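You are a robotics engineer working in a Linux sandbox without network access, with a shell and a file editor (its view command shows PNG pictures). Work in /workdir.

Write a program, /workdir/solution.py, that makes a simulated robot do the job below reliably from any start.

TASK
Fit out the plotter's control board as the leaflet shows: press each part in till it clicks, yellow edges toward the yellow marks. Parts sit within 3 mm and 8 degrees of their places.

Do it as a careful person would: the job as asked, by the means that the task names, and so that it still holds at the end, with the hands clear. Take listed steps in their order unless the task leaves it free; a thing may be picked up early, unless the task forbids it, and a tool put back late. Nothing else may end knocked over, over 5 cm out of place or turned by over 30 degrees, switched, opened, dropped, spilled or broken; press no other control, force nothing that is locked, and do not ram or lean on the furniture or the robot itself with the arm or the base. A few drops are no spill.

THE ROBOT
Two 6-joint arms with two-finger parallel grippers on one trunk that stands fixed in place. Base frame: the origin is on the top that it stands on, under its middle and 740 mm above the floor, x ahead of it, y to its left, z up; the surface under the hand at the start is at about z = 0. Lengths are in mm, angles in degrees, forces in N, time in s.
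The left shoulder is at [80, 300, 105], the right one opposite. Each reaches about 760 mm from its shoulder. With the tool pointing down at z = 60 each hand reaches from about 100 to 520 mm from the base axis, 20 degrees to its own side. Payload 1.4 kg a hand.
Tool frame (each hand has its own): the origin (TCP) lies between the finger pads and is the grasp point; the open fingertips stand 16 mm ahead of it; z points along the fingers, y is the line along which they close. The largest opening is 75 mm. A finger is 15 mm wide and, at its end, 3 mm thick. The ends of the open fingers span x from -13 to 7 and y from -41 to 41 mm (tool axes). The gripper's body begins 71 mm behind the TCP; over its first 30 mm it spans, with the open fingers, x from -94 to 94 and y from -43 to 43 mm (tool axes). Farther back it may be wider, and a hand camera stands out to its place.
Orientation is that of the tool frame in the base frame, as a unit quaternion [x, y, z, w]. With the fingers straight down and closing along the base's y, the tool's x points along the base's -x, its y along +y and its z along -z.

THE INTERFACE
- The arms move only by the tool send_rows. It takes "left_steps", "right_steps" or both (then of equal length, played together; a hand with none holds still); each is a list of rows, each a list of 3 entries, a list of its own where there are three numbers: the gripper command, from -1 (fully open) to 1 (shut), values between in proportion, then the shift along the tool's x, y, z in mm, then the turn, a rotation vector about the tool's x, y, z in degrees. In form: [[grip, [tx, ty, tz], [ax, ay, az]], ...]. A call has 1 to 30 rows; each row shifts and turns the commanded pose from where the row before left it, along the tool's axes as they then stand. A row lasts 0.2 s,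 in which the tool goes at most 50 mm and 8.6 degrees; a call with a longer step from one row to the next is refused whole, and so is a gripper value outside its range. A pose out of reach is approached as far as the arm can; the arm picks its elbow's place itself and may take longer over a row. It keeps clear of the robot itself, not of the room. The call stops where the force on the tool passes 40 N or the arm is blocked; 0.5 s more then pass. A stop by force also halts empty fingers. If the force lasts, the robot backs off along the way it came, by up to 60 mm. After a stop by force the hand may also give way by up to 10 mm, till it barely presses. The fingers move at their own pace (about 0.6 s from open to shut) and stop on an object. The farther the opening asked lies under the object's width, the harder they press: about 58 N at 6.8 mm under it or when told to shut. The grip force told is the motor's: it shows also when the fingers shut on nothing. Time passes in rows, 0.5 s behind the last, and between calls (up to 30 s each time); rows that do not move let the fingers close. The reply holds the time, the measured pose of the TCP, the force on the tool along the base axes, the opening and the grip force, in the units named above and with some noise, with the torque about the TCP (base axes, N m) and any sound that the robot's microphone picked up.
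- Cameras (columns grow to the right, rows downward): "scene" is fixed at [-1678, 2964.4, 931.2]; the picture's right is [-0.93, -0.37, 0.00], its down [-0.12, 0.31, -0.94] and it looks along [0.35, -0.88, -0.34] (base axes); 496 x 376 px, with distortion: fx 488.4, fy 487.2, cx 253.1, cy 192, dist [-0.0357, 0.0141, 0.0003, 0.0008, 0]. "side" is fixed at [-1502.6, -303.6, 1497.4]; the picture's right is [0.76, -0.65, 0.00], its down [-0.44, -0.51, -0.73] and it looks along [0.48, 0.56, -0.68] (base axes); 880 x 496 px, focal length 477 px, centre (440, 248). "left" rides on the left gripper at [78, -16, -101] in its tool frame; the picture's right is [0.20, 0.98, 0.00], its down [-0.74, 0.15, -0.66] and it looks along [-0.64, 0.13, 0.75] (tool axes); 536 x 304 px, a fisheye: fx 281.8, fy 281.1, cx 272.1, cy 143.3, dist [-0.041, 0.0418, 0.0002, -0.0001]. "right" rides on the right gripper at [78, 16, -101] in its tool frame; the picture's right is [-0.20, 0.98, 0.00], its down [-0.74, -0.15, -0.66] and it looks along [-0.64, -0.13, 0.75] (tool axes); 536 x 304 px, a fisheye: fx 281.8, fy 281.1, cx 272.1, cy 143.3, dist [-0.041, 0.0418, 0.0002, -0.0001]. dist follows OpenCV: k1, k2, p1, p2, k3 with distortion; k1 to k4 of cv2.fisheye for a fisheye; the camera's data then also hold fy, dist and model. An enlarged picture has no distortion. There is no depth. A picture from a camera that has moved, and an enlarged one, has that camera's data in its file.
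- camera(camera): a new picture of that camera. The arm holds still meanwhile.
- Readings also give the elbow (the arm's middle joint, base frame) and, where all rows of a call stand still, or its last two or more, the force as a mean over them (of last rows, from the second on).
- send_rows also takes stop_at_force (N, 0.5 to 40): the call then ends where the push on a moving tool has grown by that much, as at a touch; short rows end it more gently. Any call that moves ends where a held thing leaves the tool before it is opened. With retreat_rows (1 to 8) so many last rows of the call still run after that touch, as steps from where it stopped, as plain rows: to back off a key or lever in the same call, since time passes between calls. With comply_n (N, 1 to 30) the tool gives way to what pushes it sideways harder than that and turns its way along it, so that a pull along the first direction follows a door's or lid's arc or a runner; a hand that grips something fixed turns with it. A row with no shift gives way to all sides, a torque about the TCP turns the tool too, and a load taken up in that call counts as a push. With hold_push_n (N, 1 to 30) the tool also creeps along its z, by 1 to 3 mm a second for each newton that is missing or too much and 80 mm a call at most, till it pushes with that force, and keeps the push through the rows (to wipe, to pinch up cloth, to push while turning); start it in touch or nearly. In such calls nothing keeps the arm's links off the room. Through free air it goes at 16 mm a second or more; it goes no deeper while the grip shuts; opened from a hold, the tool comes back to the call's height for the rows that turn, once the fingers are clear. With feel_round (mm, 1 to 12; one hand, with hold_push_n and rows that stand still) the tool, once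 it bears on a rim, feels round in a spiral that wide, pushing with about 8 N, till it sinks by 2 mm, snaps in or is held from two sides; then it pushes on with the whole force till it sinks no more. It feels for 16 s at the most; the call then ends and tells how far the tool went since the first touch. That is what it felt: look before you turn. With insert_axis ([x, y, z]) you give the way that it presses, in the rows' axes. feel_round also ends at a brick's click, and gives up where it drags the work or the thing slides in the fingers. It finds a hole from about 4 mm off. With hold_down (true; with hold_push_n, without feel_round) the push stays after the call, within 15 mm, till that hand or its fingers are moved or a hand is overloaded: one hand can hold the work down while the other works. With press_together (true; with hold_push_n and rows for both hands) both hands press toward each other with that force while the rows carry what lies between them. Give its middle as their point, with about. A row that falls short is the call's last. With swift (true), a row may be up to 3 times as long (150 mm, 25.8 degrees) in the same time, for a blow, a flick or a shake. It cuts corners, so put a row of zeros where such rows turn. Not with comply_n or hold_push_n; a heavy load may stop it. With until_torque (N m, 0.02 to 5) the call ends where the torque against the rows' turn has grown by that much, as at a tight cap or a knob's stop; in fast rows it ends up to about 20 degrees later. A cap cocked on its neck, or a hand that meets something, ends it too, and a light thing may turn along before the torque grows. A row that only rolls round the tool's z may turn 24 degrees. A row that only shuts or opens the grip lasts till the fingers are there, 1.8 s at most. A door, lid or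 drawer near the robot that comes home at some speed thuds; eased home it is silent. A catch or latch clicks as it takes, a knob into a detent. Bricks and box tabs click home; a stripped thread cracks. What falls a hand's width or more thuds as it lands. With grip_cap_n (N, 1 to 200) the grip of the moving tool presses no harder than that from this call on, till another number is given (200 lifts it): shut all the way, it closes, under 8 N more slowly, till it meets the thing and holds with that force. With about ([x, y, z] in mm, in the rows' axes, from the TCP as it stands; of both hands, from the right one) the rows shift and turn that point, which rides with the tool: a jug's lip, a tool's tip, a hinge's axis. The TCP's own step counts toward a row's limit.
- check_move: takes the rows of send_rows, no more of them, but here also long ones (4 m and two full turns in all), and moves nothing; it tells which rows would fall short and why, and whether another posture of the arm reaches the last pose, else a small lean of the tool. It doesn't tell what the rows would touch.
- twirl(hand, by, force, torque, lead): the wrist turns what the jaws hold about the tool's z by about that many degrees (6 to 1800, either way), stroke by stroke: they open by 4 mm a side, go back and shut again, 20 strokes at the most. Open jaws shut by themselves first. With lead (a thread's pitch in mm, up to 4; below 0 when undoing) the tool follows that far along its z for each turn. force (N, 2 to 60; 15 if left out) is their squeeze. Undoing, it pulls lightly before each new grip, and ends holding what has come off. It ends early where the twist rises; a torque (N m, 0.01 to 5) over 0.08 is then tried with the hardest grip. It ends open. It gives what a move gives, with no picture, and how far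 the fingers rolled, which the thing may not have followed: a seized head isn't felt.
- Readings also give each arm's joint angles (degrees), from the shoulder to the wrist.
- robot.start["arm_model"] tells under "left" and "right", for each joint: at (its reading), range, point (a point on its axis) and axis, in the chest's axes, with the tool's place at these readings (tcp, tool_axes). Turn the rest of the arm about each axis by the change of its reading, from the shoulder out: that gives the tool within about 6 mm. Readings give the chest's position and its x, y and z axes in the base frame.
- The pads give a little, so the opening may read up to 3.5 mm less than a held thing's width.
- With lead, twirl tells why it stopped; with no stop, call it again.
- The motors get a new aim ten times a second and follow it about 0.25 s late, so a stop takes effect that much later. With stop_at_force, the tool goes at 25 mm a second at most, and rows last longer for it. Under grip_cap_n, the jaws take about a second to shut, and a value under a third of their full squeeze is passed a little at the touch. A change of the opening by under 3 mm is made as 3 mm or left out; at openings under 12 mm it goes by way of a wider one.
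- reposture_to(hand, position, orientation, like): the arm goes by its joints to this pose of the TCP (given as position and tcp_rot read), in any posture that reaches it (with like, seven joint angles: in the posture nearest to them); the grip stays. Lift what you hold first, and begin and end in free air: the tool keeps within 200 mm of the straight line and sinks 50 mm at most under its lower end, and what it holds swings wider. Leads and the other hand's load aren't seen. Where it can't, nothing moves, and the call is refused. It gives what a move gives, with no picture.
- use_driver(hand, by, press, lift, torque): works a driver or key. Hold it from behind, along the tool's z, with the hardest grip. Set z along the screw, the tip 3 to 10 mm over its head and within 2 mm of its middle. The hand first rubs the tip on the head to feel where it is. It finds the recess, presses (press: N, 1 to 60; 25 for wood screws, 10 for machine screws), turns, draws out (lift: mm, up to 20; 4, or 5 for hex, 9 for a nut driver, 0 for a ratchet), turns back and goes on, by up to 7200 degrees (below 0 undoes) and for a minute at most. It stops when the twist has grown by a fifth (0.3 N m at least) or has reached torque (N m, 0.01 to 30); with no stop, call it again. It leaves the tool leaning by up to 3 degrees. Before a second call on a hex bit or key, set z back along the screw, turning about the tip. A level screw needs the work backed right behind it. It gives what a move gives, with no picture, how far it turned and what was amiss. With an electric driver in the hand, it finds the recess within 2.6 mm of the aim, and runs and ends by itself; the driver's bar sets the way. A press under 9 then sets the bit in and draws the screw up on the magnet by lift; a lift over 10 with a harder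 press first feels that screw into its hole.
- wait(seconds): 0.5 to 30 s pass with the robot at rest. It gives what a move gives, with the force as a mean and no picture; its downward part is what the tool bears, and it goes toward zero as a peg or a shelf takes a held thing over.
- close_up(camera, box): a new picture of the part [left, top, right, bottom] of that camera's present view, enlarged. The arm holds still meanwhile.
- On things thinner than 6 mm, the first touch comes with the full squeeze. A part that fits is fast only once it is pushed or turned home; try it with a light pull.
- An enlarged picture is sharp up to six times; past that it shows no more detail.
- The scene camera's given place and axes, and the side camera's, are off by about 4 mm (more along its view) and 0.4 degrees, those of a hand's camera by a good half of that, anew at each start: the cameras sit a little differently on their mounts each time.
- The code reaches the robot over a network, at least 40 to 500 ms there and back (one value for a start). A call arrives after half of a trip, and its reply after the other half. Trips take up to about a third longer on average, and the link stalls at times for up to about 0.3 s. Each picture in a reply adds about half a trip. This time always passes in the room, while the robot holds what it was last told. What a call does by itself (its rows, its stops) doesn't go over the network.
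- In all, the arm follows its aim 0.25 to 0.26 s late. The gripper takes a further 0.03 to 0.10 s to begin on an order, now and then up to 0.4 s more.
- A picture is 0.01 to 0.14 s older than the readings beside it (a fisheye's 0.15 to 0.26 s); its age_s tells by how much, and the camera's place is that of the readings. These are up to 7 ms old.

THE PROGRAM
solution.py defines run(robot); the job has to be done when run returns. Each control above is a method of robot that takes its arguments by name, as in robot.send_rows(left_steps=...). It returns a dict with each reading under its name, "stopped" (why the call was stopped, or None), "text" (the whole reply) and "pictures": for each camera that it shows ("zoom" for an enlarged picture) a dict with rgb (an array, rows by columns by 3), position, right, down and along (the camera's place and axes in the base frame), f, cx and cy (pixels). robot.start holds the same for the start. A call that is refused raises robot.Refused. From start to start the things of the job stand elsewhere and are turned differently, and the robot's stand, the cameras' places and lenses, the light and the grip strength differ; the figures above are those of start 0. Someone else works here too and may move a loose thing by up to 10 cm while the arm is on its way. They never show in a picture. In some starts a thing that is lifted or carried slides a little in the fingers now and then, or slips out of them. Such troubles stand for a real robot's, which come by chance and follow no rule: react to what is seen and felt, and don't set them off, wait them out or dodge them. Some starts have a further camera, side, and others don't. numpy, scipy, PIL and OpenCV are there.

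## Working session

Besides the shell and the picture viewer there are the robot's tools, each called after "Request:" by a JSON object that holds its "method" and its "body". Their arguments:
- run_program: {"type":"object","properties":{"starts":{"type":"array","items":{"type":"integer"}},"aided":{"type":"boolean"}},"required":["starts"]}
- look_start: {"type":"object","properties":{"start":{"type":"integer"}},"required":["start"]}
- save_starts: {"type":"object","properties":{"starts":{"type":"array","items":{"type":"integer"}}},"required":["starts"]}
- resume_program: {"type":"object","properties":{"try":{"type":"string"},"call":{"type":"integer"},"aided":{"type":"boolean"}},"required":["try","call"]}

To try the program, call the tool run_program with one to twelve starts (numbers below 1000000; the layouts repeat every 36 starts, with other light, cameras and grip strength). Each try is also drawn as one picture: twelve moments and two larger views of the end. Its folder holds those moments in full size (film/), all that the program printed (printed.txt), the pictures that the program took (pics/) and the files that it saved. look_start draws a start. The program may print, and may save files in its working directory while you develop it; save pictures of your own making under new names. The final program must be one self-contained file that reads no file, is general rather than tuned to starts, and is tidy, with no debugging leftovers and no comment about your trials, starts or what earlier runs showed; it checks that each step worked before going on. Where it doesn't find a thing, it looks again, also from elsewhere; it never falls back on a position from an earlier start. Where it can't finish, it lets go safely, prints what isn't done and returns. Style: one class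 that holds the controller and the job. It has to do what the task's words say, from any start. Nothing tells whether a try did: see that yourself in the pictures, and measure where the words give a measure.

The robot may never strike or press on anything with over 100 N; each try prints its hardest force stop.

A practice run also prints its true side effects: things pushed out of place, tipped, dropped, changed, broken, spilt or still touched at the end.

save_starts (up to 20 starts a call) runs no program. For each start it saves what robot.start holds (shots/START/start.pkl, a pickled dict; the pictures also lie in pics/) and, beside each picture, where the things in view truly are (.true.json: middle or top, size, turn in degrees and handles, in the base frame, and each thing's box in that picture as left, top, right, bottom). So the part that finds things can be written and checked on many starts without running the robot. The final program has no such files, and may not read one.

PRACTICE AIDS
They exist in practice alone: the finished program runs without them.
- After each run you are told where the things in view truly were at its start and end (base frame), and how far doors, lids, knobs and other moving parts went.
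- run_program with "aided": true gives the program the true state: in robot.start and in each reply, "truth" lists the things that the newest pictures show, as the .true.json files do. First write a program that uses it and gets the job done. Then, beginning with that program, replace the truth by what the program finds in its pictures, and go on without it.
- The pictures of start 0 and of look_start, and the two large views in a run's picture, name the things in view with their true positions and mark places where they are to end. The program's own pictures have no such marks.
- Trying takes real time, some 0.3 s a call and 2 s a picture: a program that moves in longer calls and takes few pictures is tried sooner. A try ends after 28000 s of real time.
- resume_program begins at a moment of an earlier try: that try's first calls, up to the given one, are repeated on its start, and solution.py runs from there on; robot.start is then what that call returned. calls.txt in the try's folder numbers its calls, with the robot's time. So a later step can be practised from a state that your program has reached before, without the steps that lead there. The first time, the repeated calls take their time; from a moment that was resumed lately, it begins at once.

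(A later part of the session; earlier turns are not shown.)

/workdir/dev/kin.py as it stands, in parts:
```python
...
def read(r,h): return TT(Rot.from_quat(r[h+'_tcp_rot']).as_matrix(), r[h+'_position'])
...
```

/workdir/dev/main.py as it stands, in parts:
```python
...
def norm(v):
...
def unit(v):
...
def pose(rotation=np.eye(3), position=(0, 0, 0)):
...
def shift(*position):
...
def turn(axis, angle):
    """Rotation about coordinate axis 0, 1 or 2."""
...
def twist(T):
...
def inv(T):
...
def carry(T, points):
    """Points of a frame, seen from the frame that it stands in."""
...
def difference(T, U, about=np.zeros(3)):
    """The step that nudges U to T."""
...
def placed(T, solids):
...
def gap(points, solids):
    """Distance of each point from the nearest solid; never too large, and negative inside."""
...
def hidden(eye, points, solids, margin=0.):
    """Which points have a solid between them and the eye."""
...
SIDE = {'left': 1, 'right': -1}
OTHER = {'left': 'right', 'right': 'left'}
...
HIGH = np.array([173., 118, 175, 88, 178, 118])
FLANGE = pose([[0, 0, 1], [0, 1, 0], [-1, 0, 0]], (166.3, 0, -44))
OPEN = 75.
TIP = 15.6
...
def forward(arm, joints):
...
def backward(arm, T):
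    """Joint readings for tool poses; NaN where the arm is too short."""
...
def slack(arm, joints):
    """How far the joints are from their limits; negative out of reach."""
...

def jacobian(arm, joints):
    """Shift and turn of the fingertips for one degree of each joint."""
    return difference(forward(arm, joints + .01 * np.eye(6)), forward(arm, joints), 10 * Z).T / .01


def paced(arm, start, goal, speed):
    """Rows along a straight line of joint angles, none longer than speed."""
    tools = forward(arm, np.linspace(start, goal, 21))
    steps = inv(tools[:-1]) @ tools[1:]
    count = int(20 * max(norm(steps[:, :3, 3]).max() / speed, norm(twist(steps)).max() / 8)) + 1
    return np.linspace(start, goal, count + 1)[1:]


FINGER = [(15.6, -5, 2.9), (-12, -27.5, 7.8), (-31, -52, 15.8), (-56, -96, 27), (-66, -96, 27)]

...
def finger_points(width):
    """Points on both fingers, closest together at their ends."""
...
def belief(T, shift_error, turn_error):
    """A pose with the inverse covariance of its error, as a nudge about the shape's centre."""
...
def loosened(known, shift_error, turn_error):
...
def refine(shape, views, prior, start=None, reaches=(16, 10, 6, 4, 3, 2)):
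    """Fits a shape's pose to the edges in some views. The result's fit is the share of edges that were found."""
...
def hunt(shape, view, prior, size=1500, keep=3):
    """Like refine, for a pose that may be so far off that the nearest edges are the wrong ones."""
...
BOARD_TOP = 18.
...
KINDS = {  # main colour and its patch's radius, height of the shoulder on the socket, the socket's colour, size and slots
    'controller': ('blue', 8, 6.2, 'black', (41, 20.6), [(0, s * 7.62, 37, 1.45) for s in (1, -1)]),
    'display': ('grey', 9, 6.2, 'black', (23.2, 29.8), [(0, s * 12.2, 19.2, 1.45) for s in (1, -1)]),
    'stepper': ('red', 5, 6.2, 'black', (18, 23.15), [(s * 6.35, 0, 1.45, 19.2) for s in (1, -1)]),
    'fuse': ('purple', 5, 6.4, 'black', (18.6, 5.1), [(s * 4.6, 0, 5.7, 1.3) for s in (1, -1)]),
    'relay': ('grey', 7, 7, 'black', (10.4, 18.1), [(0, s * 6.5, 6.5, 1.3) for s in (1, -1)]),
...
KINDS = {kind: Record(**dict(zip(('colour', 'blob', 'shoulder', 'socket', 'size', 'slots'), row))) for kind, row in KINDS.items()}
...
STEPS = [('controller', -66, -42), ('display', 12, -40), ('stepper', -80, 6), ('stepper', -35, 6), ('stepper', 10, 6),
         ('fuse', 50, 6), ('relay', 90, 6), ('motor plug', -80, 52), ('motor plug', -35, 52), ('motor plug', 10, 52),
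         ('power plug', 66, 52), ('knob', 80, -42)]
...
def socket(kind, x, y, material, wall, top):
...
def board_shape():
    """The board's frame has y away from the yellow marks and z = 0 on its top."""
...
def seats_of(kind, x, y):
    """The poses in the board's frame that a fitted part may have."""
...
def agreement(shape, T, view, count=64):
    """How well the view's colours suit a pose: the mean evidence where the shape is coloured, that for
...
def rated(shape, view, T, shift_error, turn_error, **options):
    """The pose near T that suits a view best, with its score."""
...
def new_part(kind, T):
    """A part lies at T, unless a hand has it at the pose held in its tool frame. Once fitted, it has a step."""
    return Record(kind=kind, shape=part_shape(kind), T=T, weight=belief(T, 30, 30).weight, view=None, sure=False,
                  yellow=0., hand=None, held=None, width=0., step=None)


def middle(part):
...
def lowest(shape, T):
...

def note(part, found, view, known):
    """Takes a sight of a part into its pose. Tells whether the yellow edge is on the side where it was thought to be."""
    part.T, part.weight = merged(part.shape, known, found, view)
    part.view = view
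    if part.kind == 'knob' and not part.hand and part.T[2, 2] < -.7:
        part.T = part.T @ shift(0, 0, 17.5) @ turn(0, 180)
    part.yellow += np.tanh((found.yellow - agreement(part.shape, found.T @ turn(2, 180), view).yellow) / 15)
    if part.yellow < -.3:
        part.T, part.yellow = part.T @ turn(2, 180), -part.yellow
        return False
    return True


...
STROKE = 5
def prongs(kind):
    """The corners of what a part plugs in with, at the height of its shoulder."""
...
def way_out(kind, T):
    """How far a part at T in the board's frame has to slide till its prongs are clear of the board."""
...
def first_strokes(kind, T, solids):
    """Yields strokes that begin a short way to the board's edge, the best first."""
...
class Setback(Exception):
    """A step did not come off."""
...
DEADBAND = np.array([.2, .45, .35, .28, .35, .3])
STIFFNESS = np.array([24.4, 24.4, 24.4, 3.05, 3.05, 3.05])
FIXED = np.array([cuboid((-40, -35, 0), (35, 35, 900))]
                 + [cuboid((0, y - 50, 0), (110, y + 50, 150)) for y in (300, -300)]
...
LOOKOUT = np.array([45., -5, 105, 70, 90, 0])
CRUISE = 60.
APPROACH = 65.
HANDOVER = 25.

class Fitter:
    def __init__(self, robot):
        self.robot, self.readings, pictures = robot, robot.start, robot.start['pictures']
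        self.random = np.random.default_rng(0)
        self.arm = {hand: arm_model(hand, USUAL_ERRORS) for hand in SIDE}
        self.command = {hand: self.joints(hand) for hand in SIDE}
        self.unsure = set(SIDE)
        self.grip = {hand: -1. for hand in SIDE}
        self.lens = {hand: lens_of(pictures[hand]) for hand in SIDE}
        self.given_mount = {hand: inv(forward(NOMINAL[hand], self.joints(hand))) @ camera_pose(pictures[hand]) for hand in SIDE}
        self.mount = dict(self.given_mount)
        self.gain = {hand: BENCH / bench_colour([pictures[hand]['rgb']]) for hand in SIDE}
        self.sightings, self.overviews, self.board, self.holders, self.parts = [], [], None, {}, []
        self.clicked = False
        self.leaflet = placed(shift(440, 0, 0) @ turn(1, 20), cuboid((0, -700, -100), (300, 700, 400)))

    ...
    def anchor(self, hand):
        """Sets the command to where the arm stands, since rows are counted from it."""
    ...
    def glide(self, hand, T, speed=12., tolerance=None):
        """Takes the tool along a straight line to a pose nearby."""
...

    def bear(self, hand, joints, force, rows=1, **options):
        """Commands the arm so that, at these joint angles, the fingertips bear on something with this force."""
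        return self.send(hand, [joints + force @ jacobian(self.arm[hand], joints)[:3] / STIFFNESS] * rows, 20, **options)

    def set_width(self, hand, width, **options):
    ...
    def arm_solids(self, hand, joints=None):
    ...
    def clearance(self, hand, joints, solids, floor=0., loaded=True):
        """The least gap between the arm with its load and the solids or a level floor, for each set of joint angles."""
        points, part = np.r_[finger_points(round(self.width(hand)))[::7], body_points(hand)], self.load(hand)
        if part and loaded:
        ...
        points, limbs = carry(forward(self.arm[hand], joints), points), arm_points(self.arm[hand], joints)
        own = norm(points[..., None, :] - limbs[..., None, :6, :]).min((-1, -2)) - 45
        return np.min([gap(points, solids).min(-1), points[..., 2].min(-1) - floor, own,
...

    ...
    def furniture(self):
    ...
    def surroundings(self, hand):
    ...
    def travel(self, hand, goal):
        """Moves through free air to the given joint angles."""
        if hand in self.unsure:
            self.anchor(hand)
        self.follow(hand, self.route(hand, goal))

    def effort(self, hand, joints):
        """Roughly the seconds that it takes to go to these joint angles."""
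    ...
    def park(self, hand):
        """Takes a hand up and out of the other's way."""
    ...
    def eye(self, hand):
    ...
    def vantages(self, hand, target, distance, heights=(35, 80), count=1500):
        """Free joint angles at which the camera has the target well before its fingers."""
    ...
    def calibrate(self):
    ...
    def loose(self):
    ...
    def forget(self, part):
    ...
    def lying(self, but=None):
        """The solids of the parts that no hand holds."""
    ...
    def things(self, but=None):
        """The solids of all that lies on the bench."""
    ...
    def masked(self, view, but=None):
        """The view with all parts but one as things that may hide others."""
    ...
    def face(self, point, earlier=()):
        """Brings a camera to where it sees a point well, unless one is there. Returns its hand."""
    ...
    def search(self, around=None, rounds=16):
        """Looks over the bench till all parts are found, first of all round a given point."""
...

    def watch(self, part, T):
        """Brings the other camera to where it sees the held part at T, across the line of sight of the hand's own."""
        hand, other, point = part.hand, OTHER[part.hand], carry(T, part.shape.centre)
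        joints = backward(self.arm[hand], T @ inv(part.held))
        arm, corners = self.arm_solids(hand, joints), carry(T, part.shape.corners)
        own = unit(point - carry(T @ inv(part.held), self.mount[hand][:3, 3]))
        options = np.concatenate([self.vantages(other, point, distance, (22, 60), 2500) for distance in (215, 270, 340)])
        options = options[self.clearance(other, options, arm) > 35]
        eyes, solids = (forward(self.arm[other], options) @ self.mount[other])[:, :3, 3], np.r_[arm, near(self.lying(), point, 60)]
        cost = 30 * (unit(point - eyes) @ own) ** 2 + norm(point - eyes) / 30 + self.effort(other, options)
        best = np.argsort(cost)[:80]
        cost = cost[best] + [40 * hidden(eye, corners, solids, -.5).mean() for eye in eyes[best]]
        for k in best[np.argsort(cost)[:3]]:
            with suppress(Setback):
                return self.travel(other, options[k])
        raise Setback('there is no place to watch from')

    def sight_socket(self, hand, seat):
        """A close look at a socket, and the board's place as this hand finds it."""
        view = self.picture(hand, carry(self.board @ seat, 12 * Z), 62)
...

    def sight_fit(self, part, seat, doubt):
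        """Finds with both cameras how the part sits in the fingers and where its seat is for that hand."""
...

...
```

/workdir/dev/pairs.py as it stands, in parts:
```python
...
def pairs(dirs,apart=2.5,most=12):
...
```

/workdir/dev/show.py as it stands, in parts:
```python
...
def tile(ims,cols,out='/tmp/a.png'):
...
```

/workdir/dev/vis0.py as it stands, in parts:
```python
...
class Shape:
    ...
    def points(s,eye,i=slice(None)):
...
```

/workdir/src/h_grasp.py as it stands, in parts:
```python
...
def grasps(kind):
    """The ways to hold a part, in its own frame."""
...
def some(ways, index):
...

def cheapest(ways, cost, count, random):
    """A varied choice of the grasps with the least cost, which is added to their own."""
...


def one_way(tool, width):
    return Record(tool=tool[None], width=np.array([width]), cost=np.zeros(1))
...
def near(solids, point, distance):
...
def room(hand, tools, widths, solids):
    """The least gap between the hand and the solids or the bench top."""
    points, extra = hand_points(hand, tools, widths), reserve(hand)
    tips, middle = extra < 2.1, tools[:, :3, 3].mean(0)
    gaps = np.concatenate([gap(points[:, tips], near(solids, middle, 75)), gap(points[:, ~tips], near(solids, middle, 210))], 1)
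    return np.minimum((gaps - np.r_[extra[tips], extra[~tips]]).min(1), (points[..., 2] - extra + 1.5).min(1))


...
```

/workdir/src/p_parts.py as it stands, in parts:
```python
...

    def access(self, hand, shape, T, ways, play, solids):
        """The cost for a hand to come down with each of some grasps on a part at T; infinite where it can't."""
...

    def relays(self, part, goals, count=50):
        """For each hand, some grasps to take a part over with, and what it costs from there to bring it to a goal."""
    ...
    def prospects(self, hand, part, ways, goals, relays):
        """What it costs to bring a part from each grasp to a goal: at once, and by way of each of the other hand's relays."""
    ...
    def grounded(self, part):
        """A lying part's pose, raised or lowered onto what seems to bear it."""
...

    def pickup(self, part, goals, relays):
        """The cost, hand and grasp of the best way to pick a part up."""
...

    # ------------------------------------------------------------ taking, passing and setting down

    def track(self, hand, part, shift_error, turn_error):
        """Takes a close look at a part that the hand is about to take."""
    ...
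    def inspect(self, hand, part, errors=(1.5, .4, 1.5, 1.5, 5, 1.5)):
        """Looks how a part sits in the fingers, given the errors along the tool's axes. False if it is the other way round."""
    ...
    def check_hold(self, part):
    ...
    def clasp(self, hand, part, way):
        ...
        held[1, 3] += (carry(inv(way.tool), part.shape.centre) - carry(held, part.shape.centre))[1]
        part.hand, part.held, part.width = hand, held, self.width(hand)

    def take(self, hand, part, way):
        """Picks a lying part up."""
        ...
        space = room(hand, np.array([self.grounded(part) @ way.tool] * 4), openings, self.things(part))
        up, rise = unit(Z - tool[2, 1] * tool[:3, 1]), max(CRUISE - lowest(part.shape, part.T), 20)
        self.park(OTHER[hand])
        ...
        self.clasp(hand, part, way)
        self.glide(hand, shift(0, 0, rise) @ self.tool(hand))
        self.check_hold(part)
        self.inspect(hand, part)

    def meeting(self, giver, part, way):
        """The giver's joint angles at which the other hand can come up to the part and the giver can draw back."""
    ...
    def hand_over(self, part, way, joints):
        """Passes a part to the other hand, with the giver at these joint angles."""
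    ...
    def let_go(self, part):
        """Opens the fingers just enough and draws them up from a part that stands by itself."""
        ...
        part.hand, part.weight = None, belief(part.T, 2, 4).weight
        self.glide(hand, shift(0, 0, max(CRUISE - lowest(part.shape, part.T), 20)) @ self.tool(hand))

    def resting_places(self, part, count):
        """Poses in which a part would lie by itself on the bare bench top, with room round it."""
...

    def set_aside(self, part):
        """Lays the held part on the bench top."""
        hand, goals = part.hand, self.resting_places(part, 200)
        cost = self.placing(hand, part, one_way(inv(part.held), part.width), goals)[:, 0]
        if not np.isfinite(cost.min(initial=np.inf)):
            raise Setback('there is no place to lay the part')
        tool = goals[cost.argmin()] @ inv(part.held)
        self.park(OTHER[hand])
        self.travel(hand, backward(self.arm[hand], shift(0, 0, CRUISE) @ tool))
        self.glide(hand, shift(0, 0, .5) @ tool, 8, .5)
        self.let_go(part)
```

```bash
cd /workdir; python3 - <<'E'
def sub(name,*pairs):
    s=open('src/'+name).read()
    for a,b in zip(pairs[::2],pairs[1::2]):
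        if isinstance(a,tuple):
            i=s.index(a[0]); j=s.index(a[1],i) if a[1] else len(s); s=s[:i]+b+s[j:]
        else:
            assert a in s,(name,a); s=s.replace(a,b)
    open('src/'+name,'w').write(s)
import inspect; open('dev/ed.py','w').write('''def sub(name,*pairs):
    s=open('/workdir/src/'+name).read()
    for a,b in zip(pairs[::2],pairs[1::2]):
        if isinstance(a,tuple):
            i=s.index(a[0]); j=s.index(a[1],i) if a[1] else len(s); s=s[:i]+b+s[j:]
        else:
            assert a in s,(name,a); s=s.replace(a,b)
    open('/workdir/src/'+name,'w').write(s)
''')
sub('a_geom.py',('def jacobian','def paced'),'''def jacobian(arm, joints):
    """For each joint, how the fingertips shift with one degree of it."""
    tips = carry(forward(arm, joints[..., None, :] + .01 * np.eye(7, 6)), 10 * Z)
    return (tips[..., :6, :] - tips[..., 6:, :]) / .01


def strength(arm, joints, direction=Z):
    """How hard the fingertips can push along a line before the soft joints give too far."""
    rates = jacobian(arm, joints)
    give = rates @ direction / STIFFNESS
    return np.minimum(np.minimum(13.5 / np.abs(give).max(-1), 120 / norm((give[..., None] * rates).sum(-2))), 35)


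''',"FLANGE = pose","STIFFNESS = np.array([24.4, 24.4, 24.4, 3.05, 3.05, 3.05])\nFLANGE = pose")
sub('m_arm.py',"STIFFNESS = np.array([24.4, 24.4, 24.4, 3.05, 3.05, 3.05])\n","",
"force @ jacobian(self.arm[hand], joints)[:3] / STIFFNESS","jacobian(self.arm[hand], joints) @ force / STIFFNESS",
"(-1, -2)) - 45","(-1, -2)) - 38",
"        self.clicked = False\n","        self.clicked, self.setbacks = False, 0\n",
"""        if hand in self.unsure:
            self.anchor(hand)
        self.follow""","""        if slack(self.arm[hand], goal) < -1:
            raise Setback('the pose is out of reach')
        if hand in self.unsure:
            self.anchor(hand)
        self.follow""",
"    def bear(self","""    def lift(self, hand, rise):
        self.glide(hand, shift(0, 0, rise) @ self.tool(hand))

    def descend(self, hand, T, tolerance=.5):
        \"\"\"Goes to a place above a pose, and from there straight down to it.\"\"\"
        self.travel(hand, backward(self.arm[hand], shift(0, 0, HOVER) @ T))
        self.glide(hand, shift(0, 0, 12) @ T, 12, tolerance)
        self.glide(hand, T, 5, tolerance)

    def wait(self, seconds):
        self.readings = self.robot.wait(seconds=seconds)

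    def bear(self""",
"CRUISE = 60.\n","CRUISE = 60.\nHOVER = 45.\n")
sub('h_grasp.py',"""    tips, middle = extra < 2.1, tools[:, :3, 3].mean(0)
    gaps = np.concatenate([gap(points[:, tips], near(solids, middle, 75)), gap(points[:, ~tips], near(solids, middle, 210))], 1)
""","""    tips, middle = extra < 2.1, tools[:, :3, 3].mean(0)
    spread = norm(tools[:, :3, 3] - middle).max()
    gaps = np.concatenate([gap(points[:, which], near(solids, middle, spread + distance)) for which, distance in ((tips, 55), (~tips, 190))], 1)
""",('def cheapest','def one_way'),'''def cheapest(ways, cost, count, random, variety=2.):
    """A varied choice of the grasps with the least cost, which is added to their own."""
    total = ways.cost + cost
    index = np.argsort(total + variety * random.gumbel(size=len(total)))[:min(count, np.isfinite(total).sum())]
    return some(Record(tool=ways.tool, width=ways.width, cost=total), index)


''')
sub('p_parts.py',('    def access','    def relays'),'''    def access(self, hand, shape, T, ways, play, solids, force=0):
        """The cost for a hand to come down with each of some grasps on a part at T, and to press it with a force;
        infinite where it can't."""
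        arm, tools, cost = self.arm[hand], T @ ways.tool, np.full(len(ways.width), np.inf)
        k = np.nonzero((tools[:, 2, 2] < -.6) & (np.abs(tools[:, 2, 1]) < .5))[0]
        joints = backward(arm, np.array([tools[k], shift(0, 0, headroom(shape, T)) @ tools[k]]))
        reach = slack(arm, joints).min(0)
        k, joints, reach = k[reach > 1.5], joints[:, reach > 1.5], reach[reach > 1.5]
        if len(k):
            space = room(hand, tools[k], ways.width[k] + play, solids)
            k, joints, reach, space = k[space > .3], joints[:, space > .3], reach[space > .3], space[space > .3]
            free = self.clearance(hand, joints, self.furniture(), -99, False).min(0)
            cost[k] = np.where(free > 2, 10 / space + 12 / reach + 60 / np.maximum(free, 2) + 8 * (1 + tools[k, 2, 2])
                               + 60 * tools[k, 2, 1] ** 2 + np.maximum(force - strength(arm, joints[0]), 0), np.inf)
        return cost

    def placing(self, hand, part, ways, goals):
        """The cost of setting a part down at each goal with each grasp."""
        solids, seated = self.things(part), goals[:, 2, 3] > BOARD_TOP
        sights = unit((goals[:, None] @ ways.tool @ self.mount[hand])[..., :3, 3] - goals[:, None, :3, 3])
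        return (np.array([self.access(hand, part.shape, goal, ways, 6, solids, force) for goal, force in zip(goals, 32 * seated)])
                + 60 * np.maximum(.6 - sights[..., 2], 0) * seated[:, None])

''',('    def pickup','    # ------------------------------------------------------------ taking'),'''    def pickup(self, part, goals, relays, count=60):
        """The cost, hand and grasp of the best way to pick a part up. The choice is the more varied, the more went wrong."""
        ways, solids, best = grasps(part.kind), self.things(part), (np.inf, None, None)
        for hand in SIDE:
            cost = self.access(hand, part.shape, self.grounded(part), ways, 5, solids)
            options = cheapest(ways, cost, 400, self.random, 4)
            direct = cheapest(options, self.placing(hand, part, options, goals).min(0), 1, self.random, .3 + 2 * self.setbacks)
            others = cheapest(ways, cost, count, self.random, 2 + self.setbacks)
            others.cost += self.prospects(hand, part, others, goals, relays)[1].min(1, initial=np.inf)
            for choice in direct, others:
                if choice.cost.min(initial=np.inf) < best[0]:
                    best = choice.cost.min(), hand, some(choice, choice.cost.argmin())
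        return best

    def pokes(self, hand, points, lean, solids, paths=np.zeros((1, 1, 3))):
        """Poses in which the shut fingertips come down on some of these points and can slide along the paths from there.
        Returns the points' indices, the poses and their joint angles."""
        bearing, tilt, roll = self.random.uniform(0, (360, lean, 360), (len(points), 3)).T
        tools = shift(points) @ turn(2, bearing) @ turn(1, 180 - tilt) @ turn(2, roll) @ shift(-1, 0, -TIP)
        tools[:, 2, 3] += points[:, 2] - carry(tools, finger_points(0))[..., 2].min(1)
        stations = shift(paths) @ tools
        joints = backward(self.arm[hand], np.r_[stations, shift(0, 0, HOVER) @ stations[[0, -1]]])
        k = np.nonzero(slack(self.arm[hand], joints).min(0) > 3)[0][:500]
        k = k[self.clearance(hand, joints[:, k], self.surroundings(hand), -99).min(0) > 2]
        for station in stations:
            k = k[room(hand, shift(0, 0, 2.5) @ station[k], np.zeros(len(k)), solids) > 1.5] if len(k) else k
        if not len(k):
            raise Setback('there is no room for the fingers')
        return k, tools[k], joints[0, k]

''',"unit(Z - tool[2, 1] * tool[:3, 1]), max(CRUISE - lowest(part.shape, part.T), 20)","unit(Z - tool[2, 1] * tool[:3, 1]), headroom(part.shape, part.T)",
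"""        self.glide(hand, shift(0, 0, rise) @ self.tool(hand))
        self.check_hold(part)
""","""        height = self.tool(hand)[2, 3]
        try:
            self.unnest(part)
            self.lift(hand, height + rise - self.tool(hand)[2, 3])
            if self.tool(hand)[2, 3] < height + rise - 12:
                raise Setback('the part does not come up')
        except Setback:
            part.sure = False
            self.let_go(part)
            raise
        self.check_hold(part)
""","        self.glide(hand, shift(0, 0, max(CRUISE - lowest(part.shape, part.T), 20)) @ self.tool(hand))","        self.lift(hand, headroom(part.shape, part.T))",
('    def set_aside',None),'''    def set_aside(self, part):
        """Lays the held part on the bench top, or else passes it to the other hand for that."""
        hand, goals, way = part.hand, self.resting_places(part, 200), one_way(inv(part.held), part.width + .8)
        cost = self.placing(hand, part, way, goals)[:, 0]
        if not np.isfinite(cost.min(initial=np.inf)):
            relays = self.relays(part, goals[:8], 200)
            if not self.pass_on(part, relays[OTHER[hand]], self.prospects(hand, part, way, goals[:8], relays)[1][0]):
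                raise Setback('there is no place to lay the part')
            return
        self.park(OTHER[hand])
        self.descend(hand, shift(0, 0, .5) @ goals[np.argmin(cost + self.random.uniform(0, 3, len(cost)))] @ way.tool[0], 1)
        self.let_go(part)
        part.sure = False

    def pass_on(self, part, onward, costs):
        """Hands the part over with the best grasp for which both arms can meet. Tells whether there was one."""
        order = np.argsort(costs + 2 * self.setbacks * self.random.gumbel(size=len(costs)))
        for k in order[:min(12, np.isfinite(costs).sum())]:
            joints = self.meeting(part.hand, part, some(onward, k))
            if joints is not None:
                self.hand_over(part, some(onward, k), joints)
                return True
        return False

    def shove(self, part):
        """Pushes a part that lies where it can't be taken toward more open ground."""
        T, solids, count = self.grounded(part), self.things(part), 3000
        corners, ways = carry(T, part.shape.corners), turn(2, self.random.uniform(0, 360, count))[:, :3, 0]
        moves, centre = ways * self.random.uniform(20, 60, (count, 1)), carry(T, part.shape.centre)
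        starts = centre + ways * (((corners - centre) @ ways.T).min(0) - self.random.uniform(7, 12, count))[:, None]
        starts[:, 2] = corners[:, 2].min() + self.random.uniform(0, .4, count) * (np.ptp(corners[:, 2]) - 4)
        swept = corners + np.linspace(0, 1, 6)[1:, None, None, None] * moves[:, None] + 2 * Z
        ends, around = centre + moves, near(np.r_[solids, self.furniture()], centre, 130)
        out = np.hypot(ends[:, 0] - 60, np.abs(ends[:, 1]) - 300)
        cost = (20 * (gap(swept, around).min((0, 2)) < 0) - gap(ends + 4 * Z, around).clip(0, 45) / 2
                + np.maximum(np.abs(out - 300) - 100, 0) / 2 + self.random.gumbel(size=count))
        options, paths = [], np.linspace(0, 1, 4)[:, None, None] * (moves + 7 * ways)
        for hand in SIDE:
            self.park(hand)
            self.set_width(hand, 0)
        for hand in SIDE:
            with suppress(Setback):
                k, tools, _ = self.pokes(hand, starts, 50, solids, paths)
                gaps = gap(carry(tools, finger_points(0)), placed(T, part.shape.solids)).min(1)
                options += [(cost[i] + 5 * tool[2, 2], hand, tool, paths[-1, i]) for i, tool in zip(k[gaps > 3], tools[gaps > 3])]
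        if not options:
            raise Setback(f'the {part.kind} is out of reach')
        _, hand, tool, path = min(options, key=lambda option: option[0])
        self.travel(hand, backward(self.arm[hand], shift(0, 0, HOVER) @ tool))
        before, part.sure = middle(part), False
        with suppress(Setback):
            self.track(hand, part, 3, 1.5)
        tool = shift(middle(part) - before) @ tool
        self.descend(hand, tool)
        part.T, part.sure = shift(path) @ part.T, False
        self.glide(hand, shift(path) @ tool, 4)
        self.glide(hand, shift(.9 * path + HOVER * Z) @ tool)
''')
sub('g_search.py',"def note(part",'''def headroom(shape, T):
    """How far a part has to be lifted to be carried clear of the other things."""
    return max(CRUISE - lowest(shape, T), 20)


def note(part''',"hand=None, held=None, width=0., step=None)","hand=None, held=None, width=0., step=None, clicked=False)",
"Once fitted, it has a step.","In its socket, it has a step.",
"    part.yellow += np.tanh((found.yellow - agreement(part.shape, found.T @ turn(2, 180), view).yellow) / 15)\n",
'''    return right_way_round(part, found.T, view)


def right_way_round(part, T, view):
    """Weighs on which side the yellow edge shows, and turns the part's pose about where that is the other one."""
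    front, back = (agreement(part.shape, T @ turn(2, angle), view).yellow for angle in (0, 180))
    part.yellow = min(part.yellow + np.tanh((front - back) / 15), 2.5)
''',"Takes a sight of a part into its pose. Tells whether the yellow edge is on the side where it was thought to be.","Takes a sight of a part into its pose. Tells whether it lies the way round that was thought.")
open('src/p_stuck.py','w').write('''    # ------------------------------------------------------------ parts that are stuck

    def jammed(self, part):
        """Whether a loose part stands with its prongs through the board."""
        T = inv(self.board) @ part.T
        return T[2, 2] > .9 and T[2, 3] < -3 and way_out(part.kind, T) > -1 and part.kind != 'knob'

    def sight_jam(self, hand, part):
        """Finds a jammed part anew. Returns the board's place as this hand finds it, and the part's place on it."""
        T = inv(self.board) @ part.T
        view, board = self.sight_socket(hand, T)
        found = rated(part.shape, self.on_board(view, board, part), board @ T, 2.5, 4)
        part.sure = found.good
        if not found.good:
            raise Setback('the part is not where it was')
        sight, depth = carry(found.T, part.shape.centre) - view.eye[:3, 3], carry(inv(board) @ found.T, prongs(part.kind))[:, 2].min()
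        T = inv(board) @ shift(sight * (-.8 - depth) / sight[2]) @ found.T
        part.T = self.board @ T
        return board, shift(*T[:2, 3], 0) @ turn(2, twist(T)[2])

    def stroke_grip(self, stroke):
        """The hand, its pose in the board's frame and its opening for a stroke; None where neither hand has room."""
        near_end, far_end = (stroke.brace + 7.5, stroke.back - 7.5) if stroke.brace < stroke.back else (stroke.back - 2.5, stroke.brace + 2.5)
        tools = stroke.line @ shift(0, (near_end + far_end) / 2, TIP + .8) @ turn(2, np.array([0, 180])) @ turn(0, 180) @ shift(1.5 * X)
        width, options = max(far_end - near_end, 0), []
        for hand in SIDE:
            joints = backward(self.arm[hand], np.array([shift(0, 0, rise) @ self.board @ tools for rise in (0, HOVER)]))
            reach, space = slack(self.arm[hand], joints).min(0), room(hand, self.board @ tools, np.full(2, width), self.things())
            options += [(60 / reach[k] - 15 * min(space[k], 1) + self.effort(hand, joints[1, k]), hand, tools[k], width)
                        for k in np.nonzero((reach > 2) & (space > -2.5))[0]]
        return min(options, key=lambda option: option[0])[1:] if options else None

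    def ease(self, part):
        """Slides a jammed part a little toward the board's edge. It yields only slowly, to the fingers' steady force."""
        board, T = self.sight_jam(self.face(middle(part)), part)
        plans = first_strokes(part.kind, T, np.r_[board_shape().solids, placed(inv(self.board), self.lying(part))])
        plans = [*itertools.islice(((stroke, grip) for stroke in plans if (grip := self.stroke_grip(stroke))), 1 + 2 * self.setbacks)]
        if not plans:
            raise Setback(f'the {part.kind} is jammed in the board')
        stroke, (hand, tool, width) = plans[-1]
        way, length = np.sign(stroke.back - stroke.brace), STROKE + 4 * (way_out(part.kind, stroke.end) < 3)
        self.park(OTHER[hand])
        self.set_width(hand, width)
        self.travel(hand, backward(self.arm[hand], shift(0, 0, HOVER) @ board @ tool))
        self.glide(hand, shift(0, 0, 24) @ board @ tool)
        tool = self.sight_socket(hand, T)[1] @ tool
        self.glide(hand, shift(0, 0, 20) @ tool, 8, .5)
        self.glide(hand, tool, 4, .5)
        self.bear(hand, self.joints(hand), -(12 if way > 0 else 4) * Z, 3)
        aim = np.clip(width + way * (length + 14), 0, OPEN)
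        self.set_width(hand, aim)
        self.wait(2)
        gaps = [self.width(hand)]
        while abs(gaps[-1] - gaps[0]) < length and abs(gaps[-1] - aim) > 2 and not (len(gaps) > 4 and abs(gaps[-1] - gaps[-5]) < .3):
            self.wait(30)
            gaps.append(self.width(hand))
        self.anchor(hand)
        self.set_width(hand, max(gaps[-1] - 6 * way, 0))
        part.T, part.sure = shift(abs(gaps[-1] - gaps[0]) * (self.board @ stroke.line)[:3, 1]) @ part.T, abs(gaps[-1] - aim) > 2
        self.lift(hand, HOVER)
        if abs(gaps[-1] - gaps[0]) < 1.5:
            raise Setback(f'the {part.kind} does not yield')
        self.setbacks = 0

    def unnest(self, part):
        """Where a part that was just grasped has its prongs in a holder, draws it out while the other hand holds that down."""
        hand, other, joints = part.hand, OTHER[part.hand], self.joints(part.hand)
        holder = next((T for T in self.holders.values() if (np.abs(carry(inv(T), middle(part))[:2]) < (100, 72)).all()), None)
        if holder is None or part.T[2, 2] < .9 or not 3 < part.T[2, 3] < 15.5 or part.kind == 'knob':
            return
        self.set_width(other, 0)
        spots = self.random.uniform((-80, -52, 5), (80, 52, 5), (6000, 3))
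        k, tools, postures = self.pokes(other, carry(holder, spots), 55, self.things())
        apart = (spots[k] - carry(inv(holder), middle(part)))[:, :2]
        lever = (((88, 60) - spots[k, :2] * np.sign(apart)) / np.abs(apart)).min(1)
        pushes = np.minimum(strength(self.arm[other], postures), 28)
        pulls = np.minimum(pushes * lever / (1 + lever), .7 * strength(self.arm[hand], joints)).clip(8, 18)
        best, height = np.argmax(pushes * lever / (1 + lever)), self.tool(hand)[2, 3]
        self.descend(other, tools[best], 1.5)
        self.bear(other, self.joints(other), -pushes[best] * Z, 3)
        for count in range(1, 130):
            force = min(4 * count, pulls[best])
            if force > 4 * count - 4:
                self.bear(hand, joints, force * Z, 4)
            else:
                self.wait(30)
            free = self.tool(hand)[2, 3] - height > 5 + .3 * force
            if free:
                break
        self.bear(hand, self.joints(hand) if free else joints, np.zeros(3))
        self.bear(other, postures[best], np.zeros(3))
        self.lift(other, HOVER)
        self.park(other)
        if not free:
            raise Setback(f'the {part.kind} is jammed in its holder')
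''')
sub('q_fit.py',('    def watch','    def sight_socket'),'''    def watch(self, part, T):
        """Brings the other camera to where it sees the held part at T, across the line of sight of the hand's own.
        Returns the hands whose cameras have it in view."""
        hand, other, point = part.hand, OTHER[part.hand], carry(T, part.shape.centre)
        arm, raised = (self.arm_solids(hand, backward(self.arm[hand], shift(0, 0, rise) @ T @ inv(part.held))) for rise in (0, 30))
        own, corners = unit(point - carry(T @ inv(part.held), self.mount[hand][:3, 3])), carry(T, part.shape.corners)
        options = np.concatenate([self.vantages(other, point, distance, (18, 60), 2500) for distance in (215, 270, 340, 420)])
        options = options[self.clearance(other, options, np.r_[arm, raised]) > 32]
        eyes, solids = (forward(self.arm[other], options) @ self.mount[other])[:, :3, 3], np.r_[arm, near(self.lying(), point, 60)]
        cost = 30 * (unit(point - eyes) @ own) ** 2 + norm(point - eyes) / 30 + self.effort(other, options)
        best = np.argsort(cost)[:120]
        cost = cost[best] + [40 * hidden(eye, corners, solids, -.5).mean() for eye in eyes[best]]
        for k in best[np.argsort(cost)[:3]]:
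            with suppress(Setback):
                self.travel(other, options[k])
                return hand, other
        return hand,

''',('    def sight_fit',None),'''    def on_board(self, view, board, part):
        """The view with the board and the other parts as things that may hide this one."""
        view = self.masked(view, part)
        view.blockers = np.r_[view.blockers, near(placed(board, board_shape().solids), middle(part), 45)]
        return view

    def sight_fit(self, part, seat, hands, doubt=1):
        """Finds with these hands' cameras how the part sits in the fingers, and where its seat is for the hand that has it."""
        (own, board), views = self.sight_socket(part.hand, seat), []
        for hand in hands[1:]:
            with suppress(Setback):
                other, seen = self.sight_socket(hand, seat)
                other.eye = board @ inv(seen) @ other.eye
                views.append(other)
        known = belief(own.tool @ part.held, doubt, 1.5 * doubt)
        part.T = known.T
        views = [self.on_board(view, board, part) for view in (own, *views)]
        found = refine(part.shape, views, known, reaches=(8, 5, 3, 2, 2))
        if doubt > 1 or found.fit < .6:
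            for first, second in itertools.permutations(views * 2 if len(views) == 1 else views):
                start = hunt(part.shape, second, loosened(hunt(part.shape, first, known), 1.5, 1.5)).T
                found = max(found, refine(part.shape, views, known, start, (5, 3, 2, 2)), key=lambda each: each.fit)
        if found.fit < .45:
            raise Setback('the part does not sit in the fingers as it should')
        part.T = found.T
        same = all(right_way_round(part, part.T, view) for view in views)
        part.held = inv(own.tool) @ part.T
        if not same:
            raise Setback('the part is the wrong way round')
        return board @ seat

    def enter(self, part, seat, hands, goal, aside):
        """Lines the held part up over its socket and lets it down on it. Returns the seat's place."""
        hand, rim = part.hand, KINDS[part.kind].shoulder
        for _ in range(4):
            self.glide(hand, shift(*aside, rim + 2.5) @ goal @ inv(part.held), 5, .3)
            goal = self.sight_fit(part, seat, hands)
            if astray(part, shift(*aside, 0) @ goal) < .7:
                break
        self.glide(hand, shift(*aside, rim - 2.5) @ goal @ inv(part.held), 5)
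        self.bear(hand, self.joints(hand), -6 * Z, 2)
        return self.sight_fit(part, seat, hands)

    def press(self, hand):
        """Presses straight down, ever harder, till there is a click."""
        joints = self.joints(hand)
        for force in np.unique(np.minimum((14, 22, 29, 35), strength(self.arm[hand], joints))):
            if not self.clicked and not self.bear(hand, joints, -force * Z, 4):
                self.anchor(hand)
                return
        self.bear(hand, joints, -3 * Z)

    def insert(self, part, step, seat):
        """Brings the held part over its socket and presses it in."""
        hand, rim, goal = part.hand, KINDS[part.kind].shoulder, self.board @ seat
        self.park(OTHER[hand])
        self.travel(hand, backward(self.arm[hand], shift(0, 0, headroom(part.shape, goal)) @ goal @ inv(part.held)))
        self.check_hold(part)
        if not self.inspect(hand, part, (1, .4, 1, 1, 3, 1)):
            raise Setback('the part is the wrong way round')
        hands = self.watch(part, shift(0, 0, rim) @ goal)
        self.glide(hand, shift(0, 0, rim + 14) @ goal @ inv(part.held))
        goal, self.clicked = self.sight_fit(part, seat, hands, 2), False
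        for count in range(6):
            goal = self.enter(part, seat, hands, goal, .25 * count * unit(self.random.normal(size=2)))
            if astray(part, goal) < 1.4 or (part.T - goal)[2, 3] < rim - 1.5:
                self.press(hand)
                goal = goal if self.clicked else self.sight_fit(part, seat, hands, 2)
            if self.clicked or (part.T - goal)[2, 3] < rim - 2.2 and astray(part, goal) < 2.5:
                part.step, part.clicked = step, self.clicked
                self.let_go(part)
                part.T = self.board @ seat
                return self.confirm(part)
            self.bear(hand, self.joints(hand), np.zeros(3))
            self.lift(hand, rim + 2.5 - (part.T - goal)[2, 3])
        raise Setback(f'the {part.kind} does not go in')

    def push_home(self, part, height):
        """Presses with shut fingers on a part that stands in its socket."""
        top, options = carry(part.T, np.array([0, 0, part.shape.high[:, 2].max() + height])), []
        for hand in SIDE:
            self.park(hand)
            self.set_width(hand, 0)
        for hand in SIDE:
            with suppress(Setback):
                _, tools, joints = self.pokes(hand, np.tile(top, (300, 1)), 15, self.things(part))
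                merit = strength(self.arm[hand], joints) - 100 * tools[:, 2, 2] - 60 / slack(self.arm[hand], joints)
                options.append((merit.max(), hand, tools[merit.argmax()]))
        if not options:
            raise Setback(f'there is no room to press the {part.kind}')
        _, hand, tool = max(options, key=lambda option: option[0])
        self.travel(hand, backward(self.arm[hand], shift(0, 0, HOVER) @ tool))
        self.glide(hand, shift(0, 0, 15) @ tool)
        self.descend(hand, self.sight_socket(hand, inv(self.board) @ part.T)[1] @ inv(self.board) @ tool)
        self.clicked = False
        self.press(hand)
        part.clicked = True
        self.lift(hand, HOVER)

    def confirm(self, part):
        """Looks whether a part sits home in its socket, and presses on it where it doesn't or hasn't clicked."""
        seat, eyes = inv(self.board) @ part.T, []
        for _ in range(5):
            view, board = self.sight_socket(self.face(middle(part), eyes), seat)
            view = self.on_board(view, board, part)
            found = rated(part.shape, view, board @ seat @ shift(Z), (.3, .3, 3), 1.5)
            height = (found.T - board @ seat)[2, 3]
            if not found.good or astray(Record(T=found.T, shape=part.shape), board @ seat) > 2.5:
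                eyes.append(view.eye[:3, 3])
            elif part.clicked and height < 2:
                return
            else:
                self.push_home(part, max(height, 0))
        part.step, part.sure = None, False
        raise Setback(f'the {part.kind} does not sit in its socket')

    # ------------------------------------------------------------ the job

    def in_the_way(self, goal, part):
        """A loose part that lies too near to where another is to go."""
        corners = carry(goal, np.r_[part.shape.corners, [part.shape.centre]])
        return next((other for other in self.loose() if other is not part
                     and min(gap(corners, placed(other.T, other.shape.solids)).min(),
                             gap(carry(other.T, other.shape.corners), placed(goal, part.shape.solids)).min()) < 12), None)

    def deliver(self, part, step):
        """Makes the next move with a held part: fits it, or gets a better hold for that."""
        seats, way = seats_of(*STEPS[step]), one_way(inv(part.held), part.width + .8)
        goals = self.board @ seats
        direct = self.placing(part.hand, part, way, goals)[:, 0] + 25 * part.misses
        if direct.min() > 45:
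            relays = self.relays(part, goals, 400)
            costs = self.prospects(part.hand, part, way, goals, relays)[1][0]
            if costs.min(initial=np.inf) < direct.min() and self.pass_on(part, relays[OTHER[part.hand]], costs):
                return
        if direct.min() > 100:
            return self.set_aside(part)
        part.misses += 1
        self.insert(part, step, seats[direct.argmin()])

    def fetch(self, choice, goals):
        """Takes the handiest of some parts for a goal. Where none can be brought there, moves one to a better place."""
        for count, places in (60, goals), (250, goals), (60, self.resting_places(choice[0], 12)):
            relays = self.relays(choice[0], places, count)
            (_, hand, way), part = min(((self.pickup(part, places, relays, count), part) for part in choice), key=lambda plan: plan[0][0])
            if hand and self.setbacks % 5 < 4:
                return self.take(hand, part, way)
        self.setbacks += 1
        self.shove(part)

    def advance(self, step):
        """Makes the next move toward one of the leaflet's steps."""
        kind, goals = STEPS[step][0], self.board @ seats_of(*STEPS[step])
        held = next((part for part in self.parts if part.hand), None)
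        choice = [part for part in self.loose() if part.kind == kind]
        stuck = [part for part in self.loose() if self.jammed(part)]
        if held:
            wanted = held.kind == kind and not self.in_the_way(goals[0], held)
            return self.deliver(held, step) if wanted else self.set_aside(held)
        if stuck:
            return self.ease(min(stuck, key=lambda part: way_out(part.kind, inv(self.board) @ part.T)))
        if not choice:
            self.search()
            raise Setback(f'no {kind} is to be found')
        for part, goal in itertools.product(choice, goals):
            if astray(part, goal) < 4 and part.T[2, 2] > .98 and (part.T - goal)[2, 3] < KINDS[kind].shoulder - 1.5:
                part.T, part.step = goal, step
                return self.confirm(part)
        other = self.in_the_way(goals[0], new_part(kind, goals[0]))
        if other and other.kind != kind:
            return self.fetch([other], self.resting_places(other, 12))
        self.fetch([other] if other else choice, goals)

    def recover(self):
        """Lifts the hands clear and looks again for the parts that are in doubt."""
        for hand in SIDE:
            if hand in self.unsure:
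                self.anchor(hand)
            rise = CRUISE + 10 - self.tool(hand)[2, 3]
            if rise > 12:
                with suppress(Setback):
                    self.lift(hand, rise)
        doubtful = [part for part in self.loose() if not part.sure]
        for part in doubtful:
            self.forget(part)
        if doubtful:
            self.search(middle(doubtful[0]))

    def accomplish(self, step):
        """Works toward a step till it is done, and tries anew after setbacks."""
        self.setbacks = 0
        for _ in range(200):
            if any(part.step == step for part in self.parts):
                return
            try:
                self.recover()
                self.advance(step)
            except (Setback, self.robot.Refused, ValueError):
                self.setbacks += 1
                if self.setbacks > 20:
                    raise
        raise Setback(f'the {STEPS[step][0]} gets no nearer to its socket')

    def finish(self):
        """Leaves the hands empty and clear."""
        for _ in range(3):
            with suppress(Setback, self.robot.Refused, ValueError):
                for part in self.parts:
                    if part.hand:
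                        self.set_aside(part)
        for hand in SIDE:
            for _ in range(3):
                with suppress(Setback, self.robot.Refused):
                    self.park(hand)

    def work(self):
        try:
            self.calibrate()
            self.search()
            for step in range(len(STEPS)):
                self.accomplish(step)
        except (Setback, self.robot.Refused, ValueError) as trouble:
            print('Stopped:', trouble)
        self.finish()
        for step in sorted(set(range(len(STEPS))) - {part.step for part in self.parts}):
            print(f'Not done: step {step + 1}, the {STEPS[step][0]}.')
''')
sub('g_search.py',"step=None, clicked=False)","step=None, misses=0, clicked=False)","def headroom",'''def astray(part, goal):
    """How far a part's prongs are from standing over their places at a goal."""
    error = difference(part.T, goal)
    return norm(error[:2]) + .7 * part.shape.radius * np.radians(abs(error[5]))


def headroom''')
sub('p_parts.py',"part.hand, part.held, part.width = hand, held, self.width(hand)","part.hand, part.held, part.width, part.misses = hand, held, self.width(hand), 0")
E
python3 src/build.py; python3 -c "import ast;ast.parse(open('dev/main.py').read())"
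```

```text
(no output)
```

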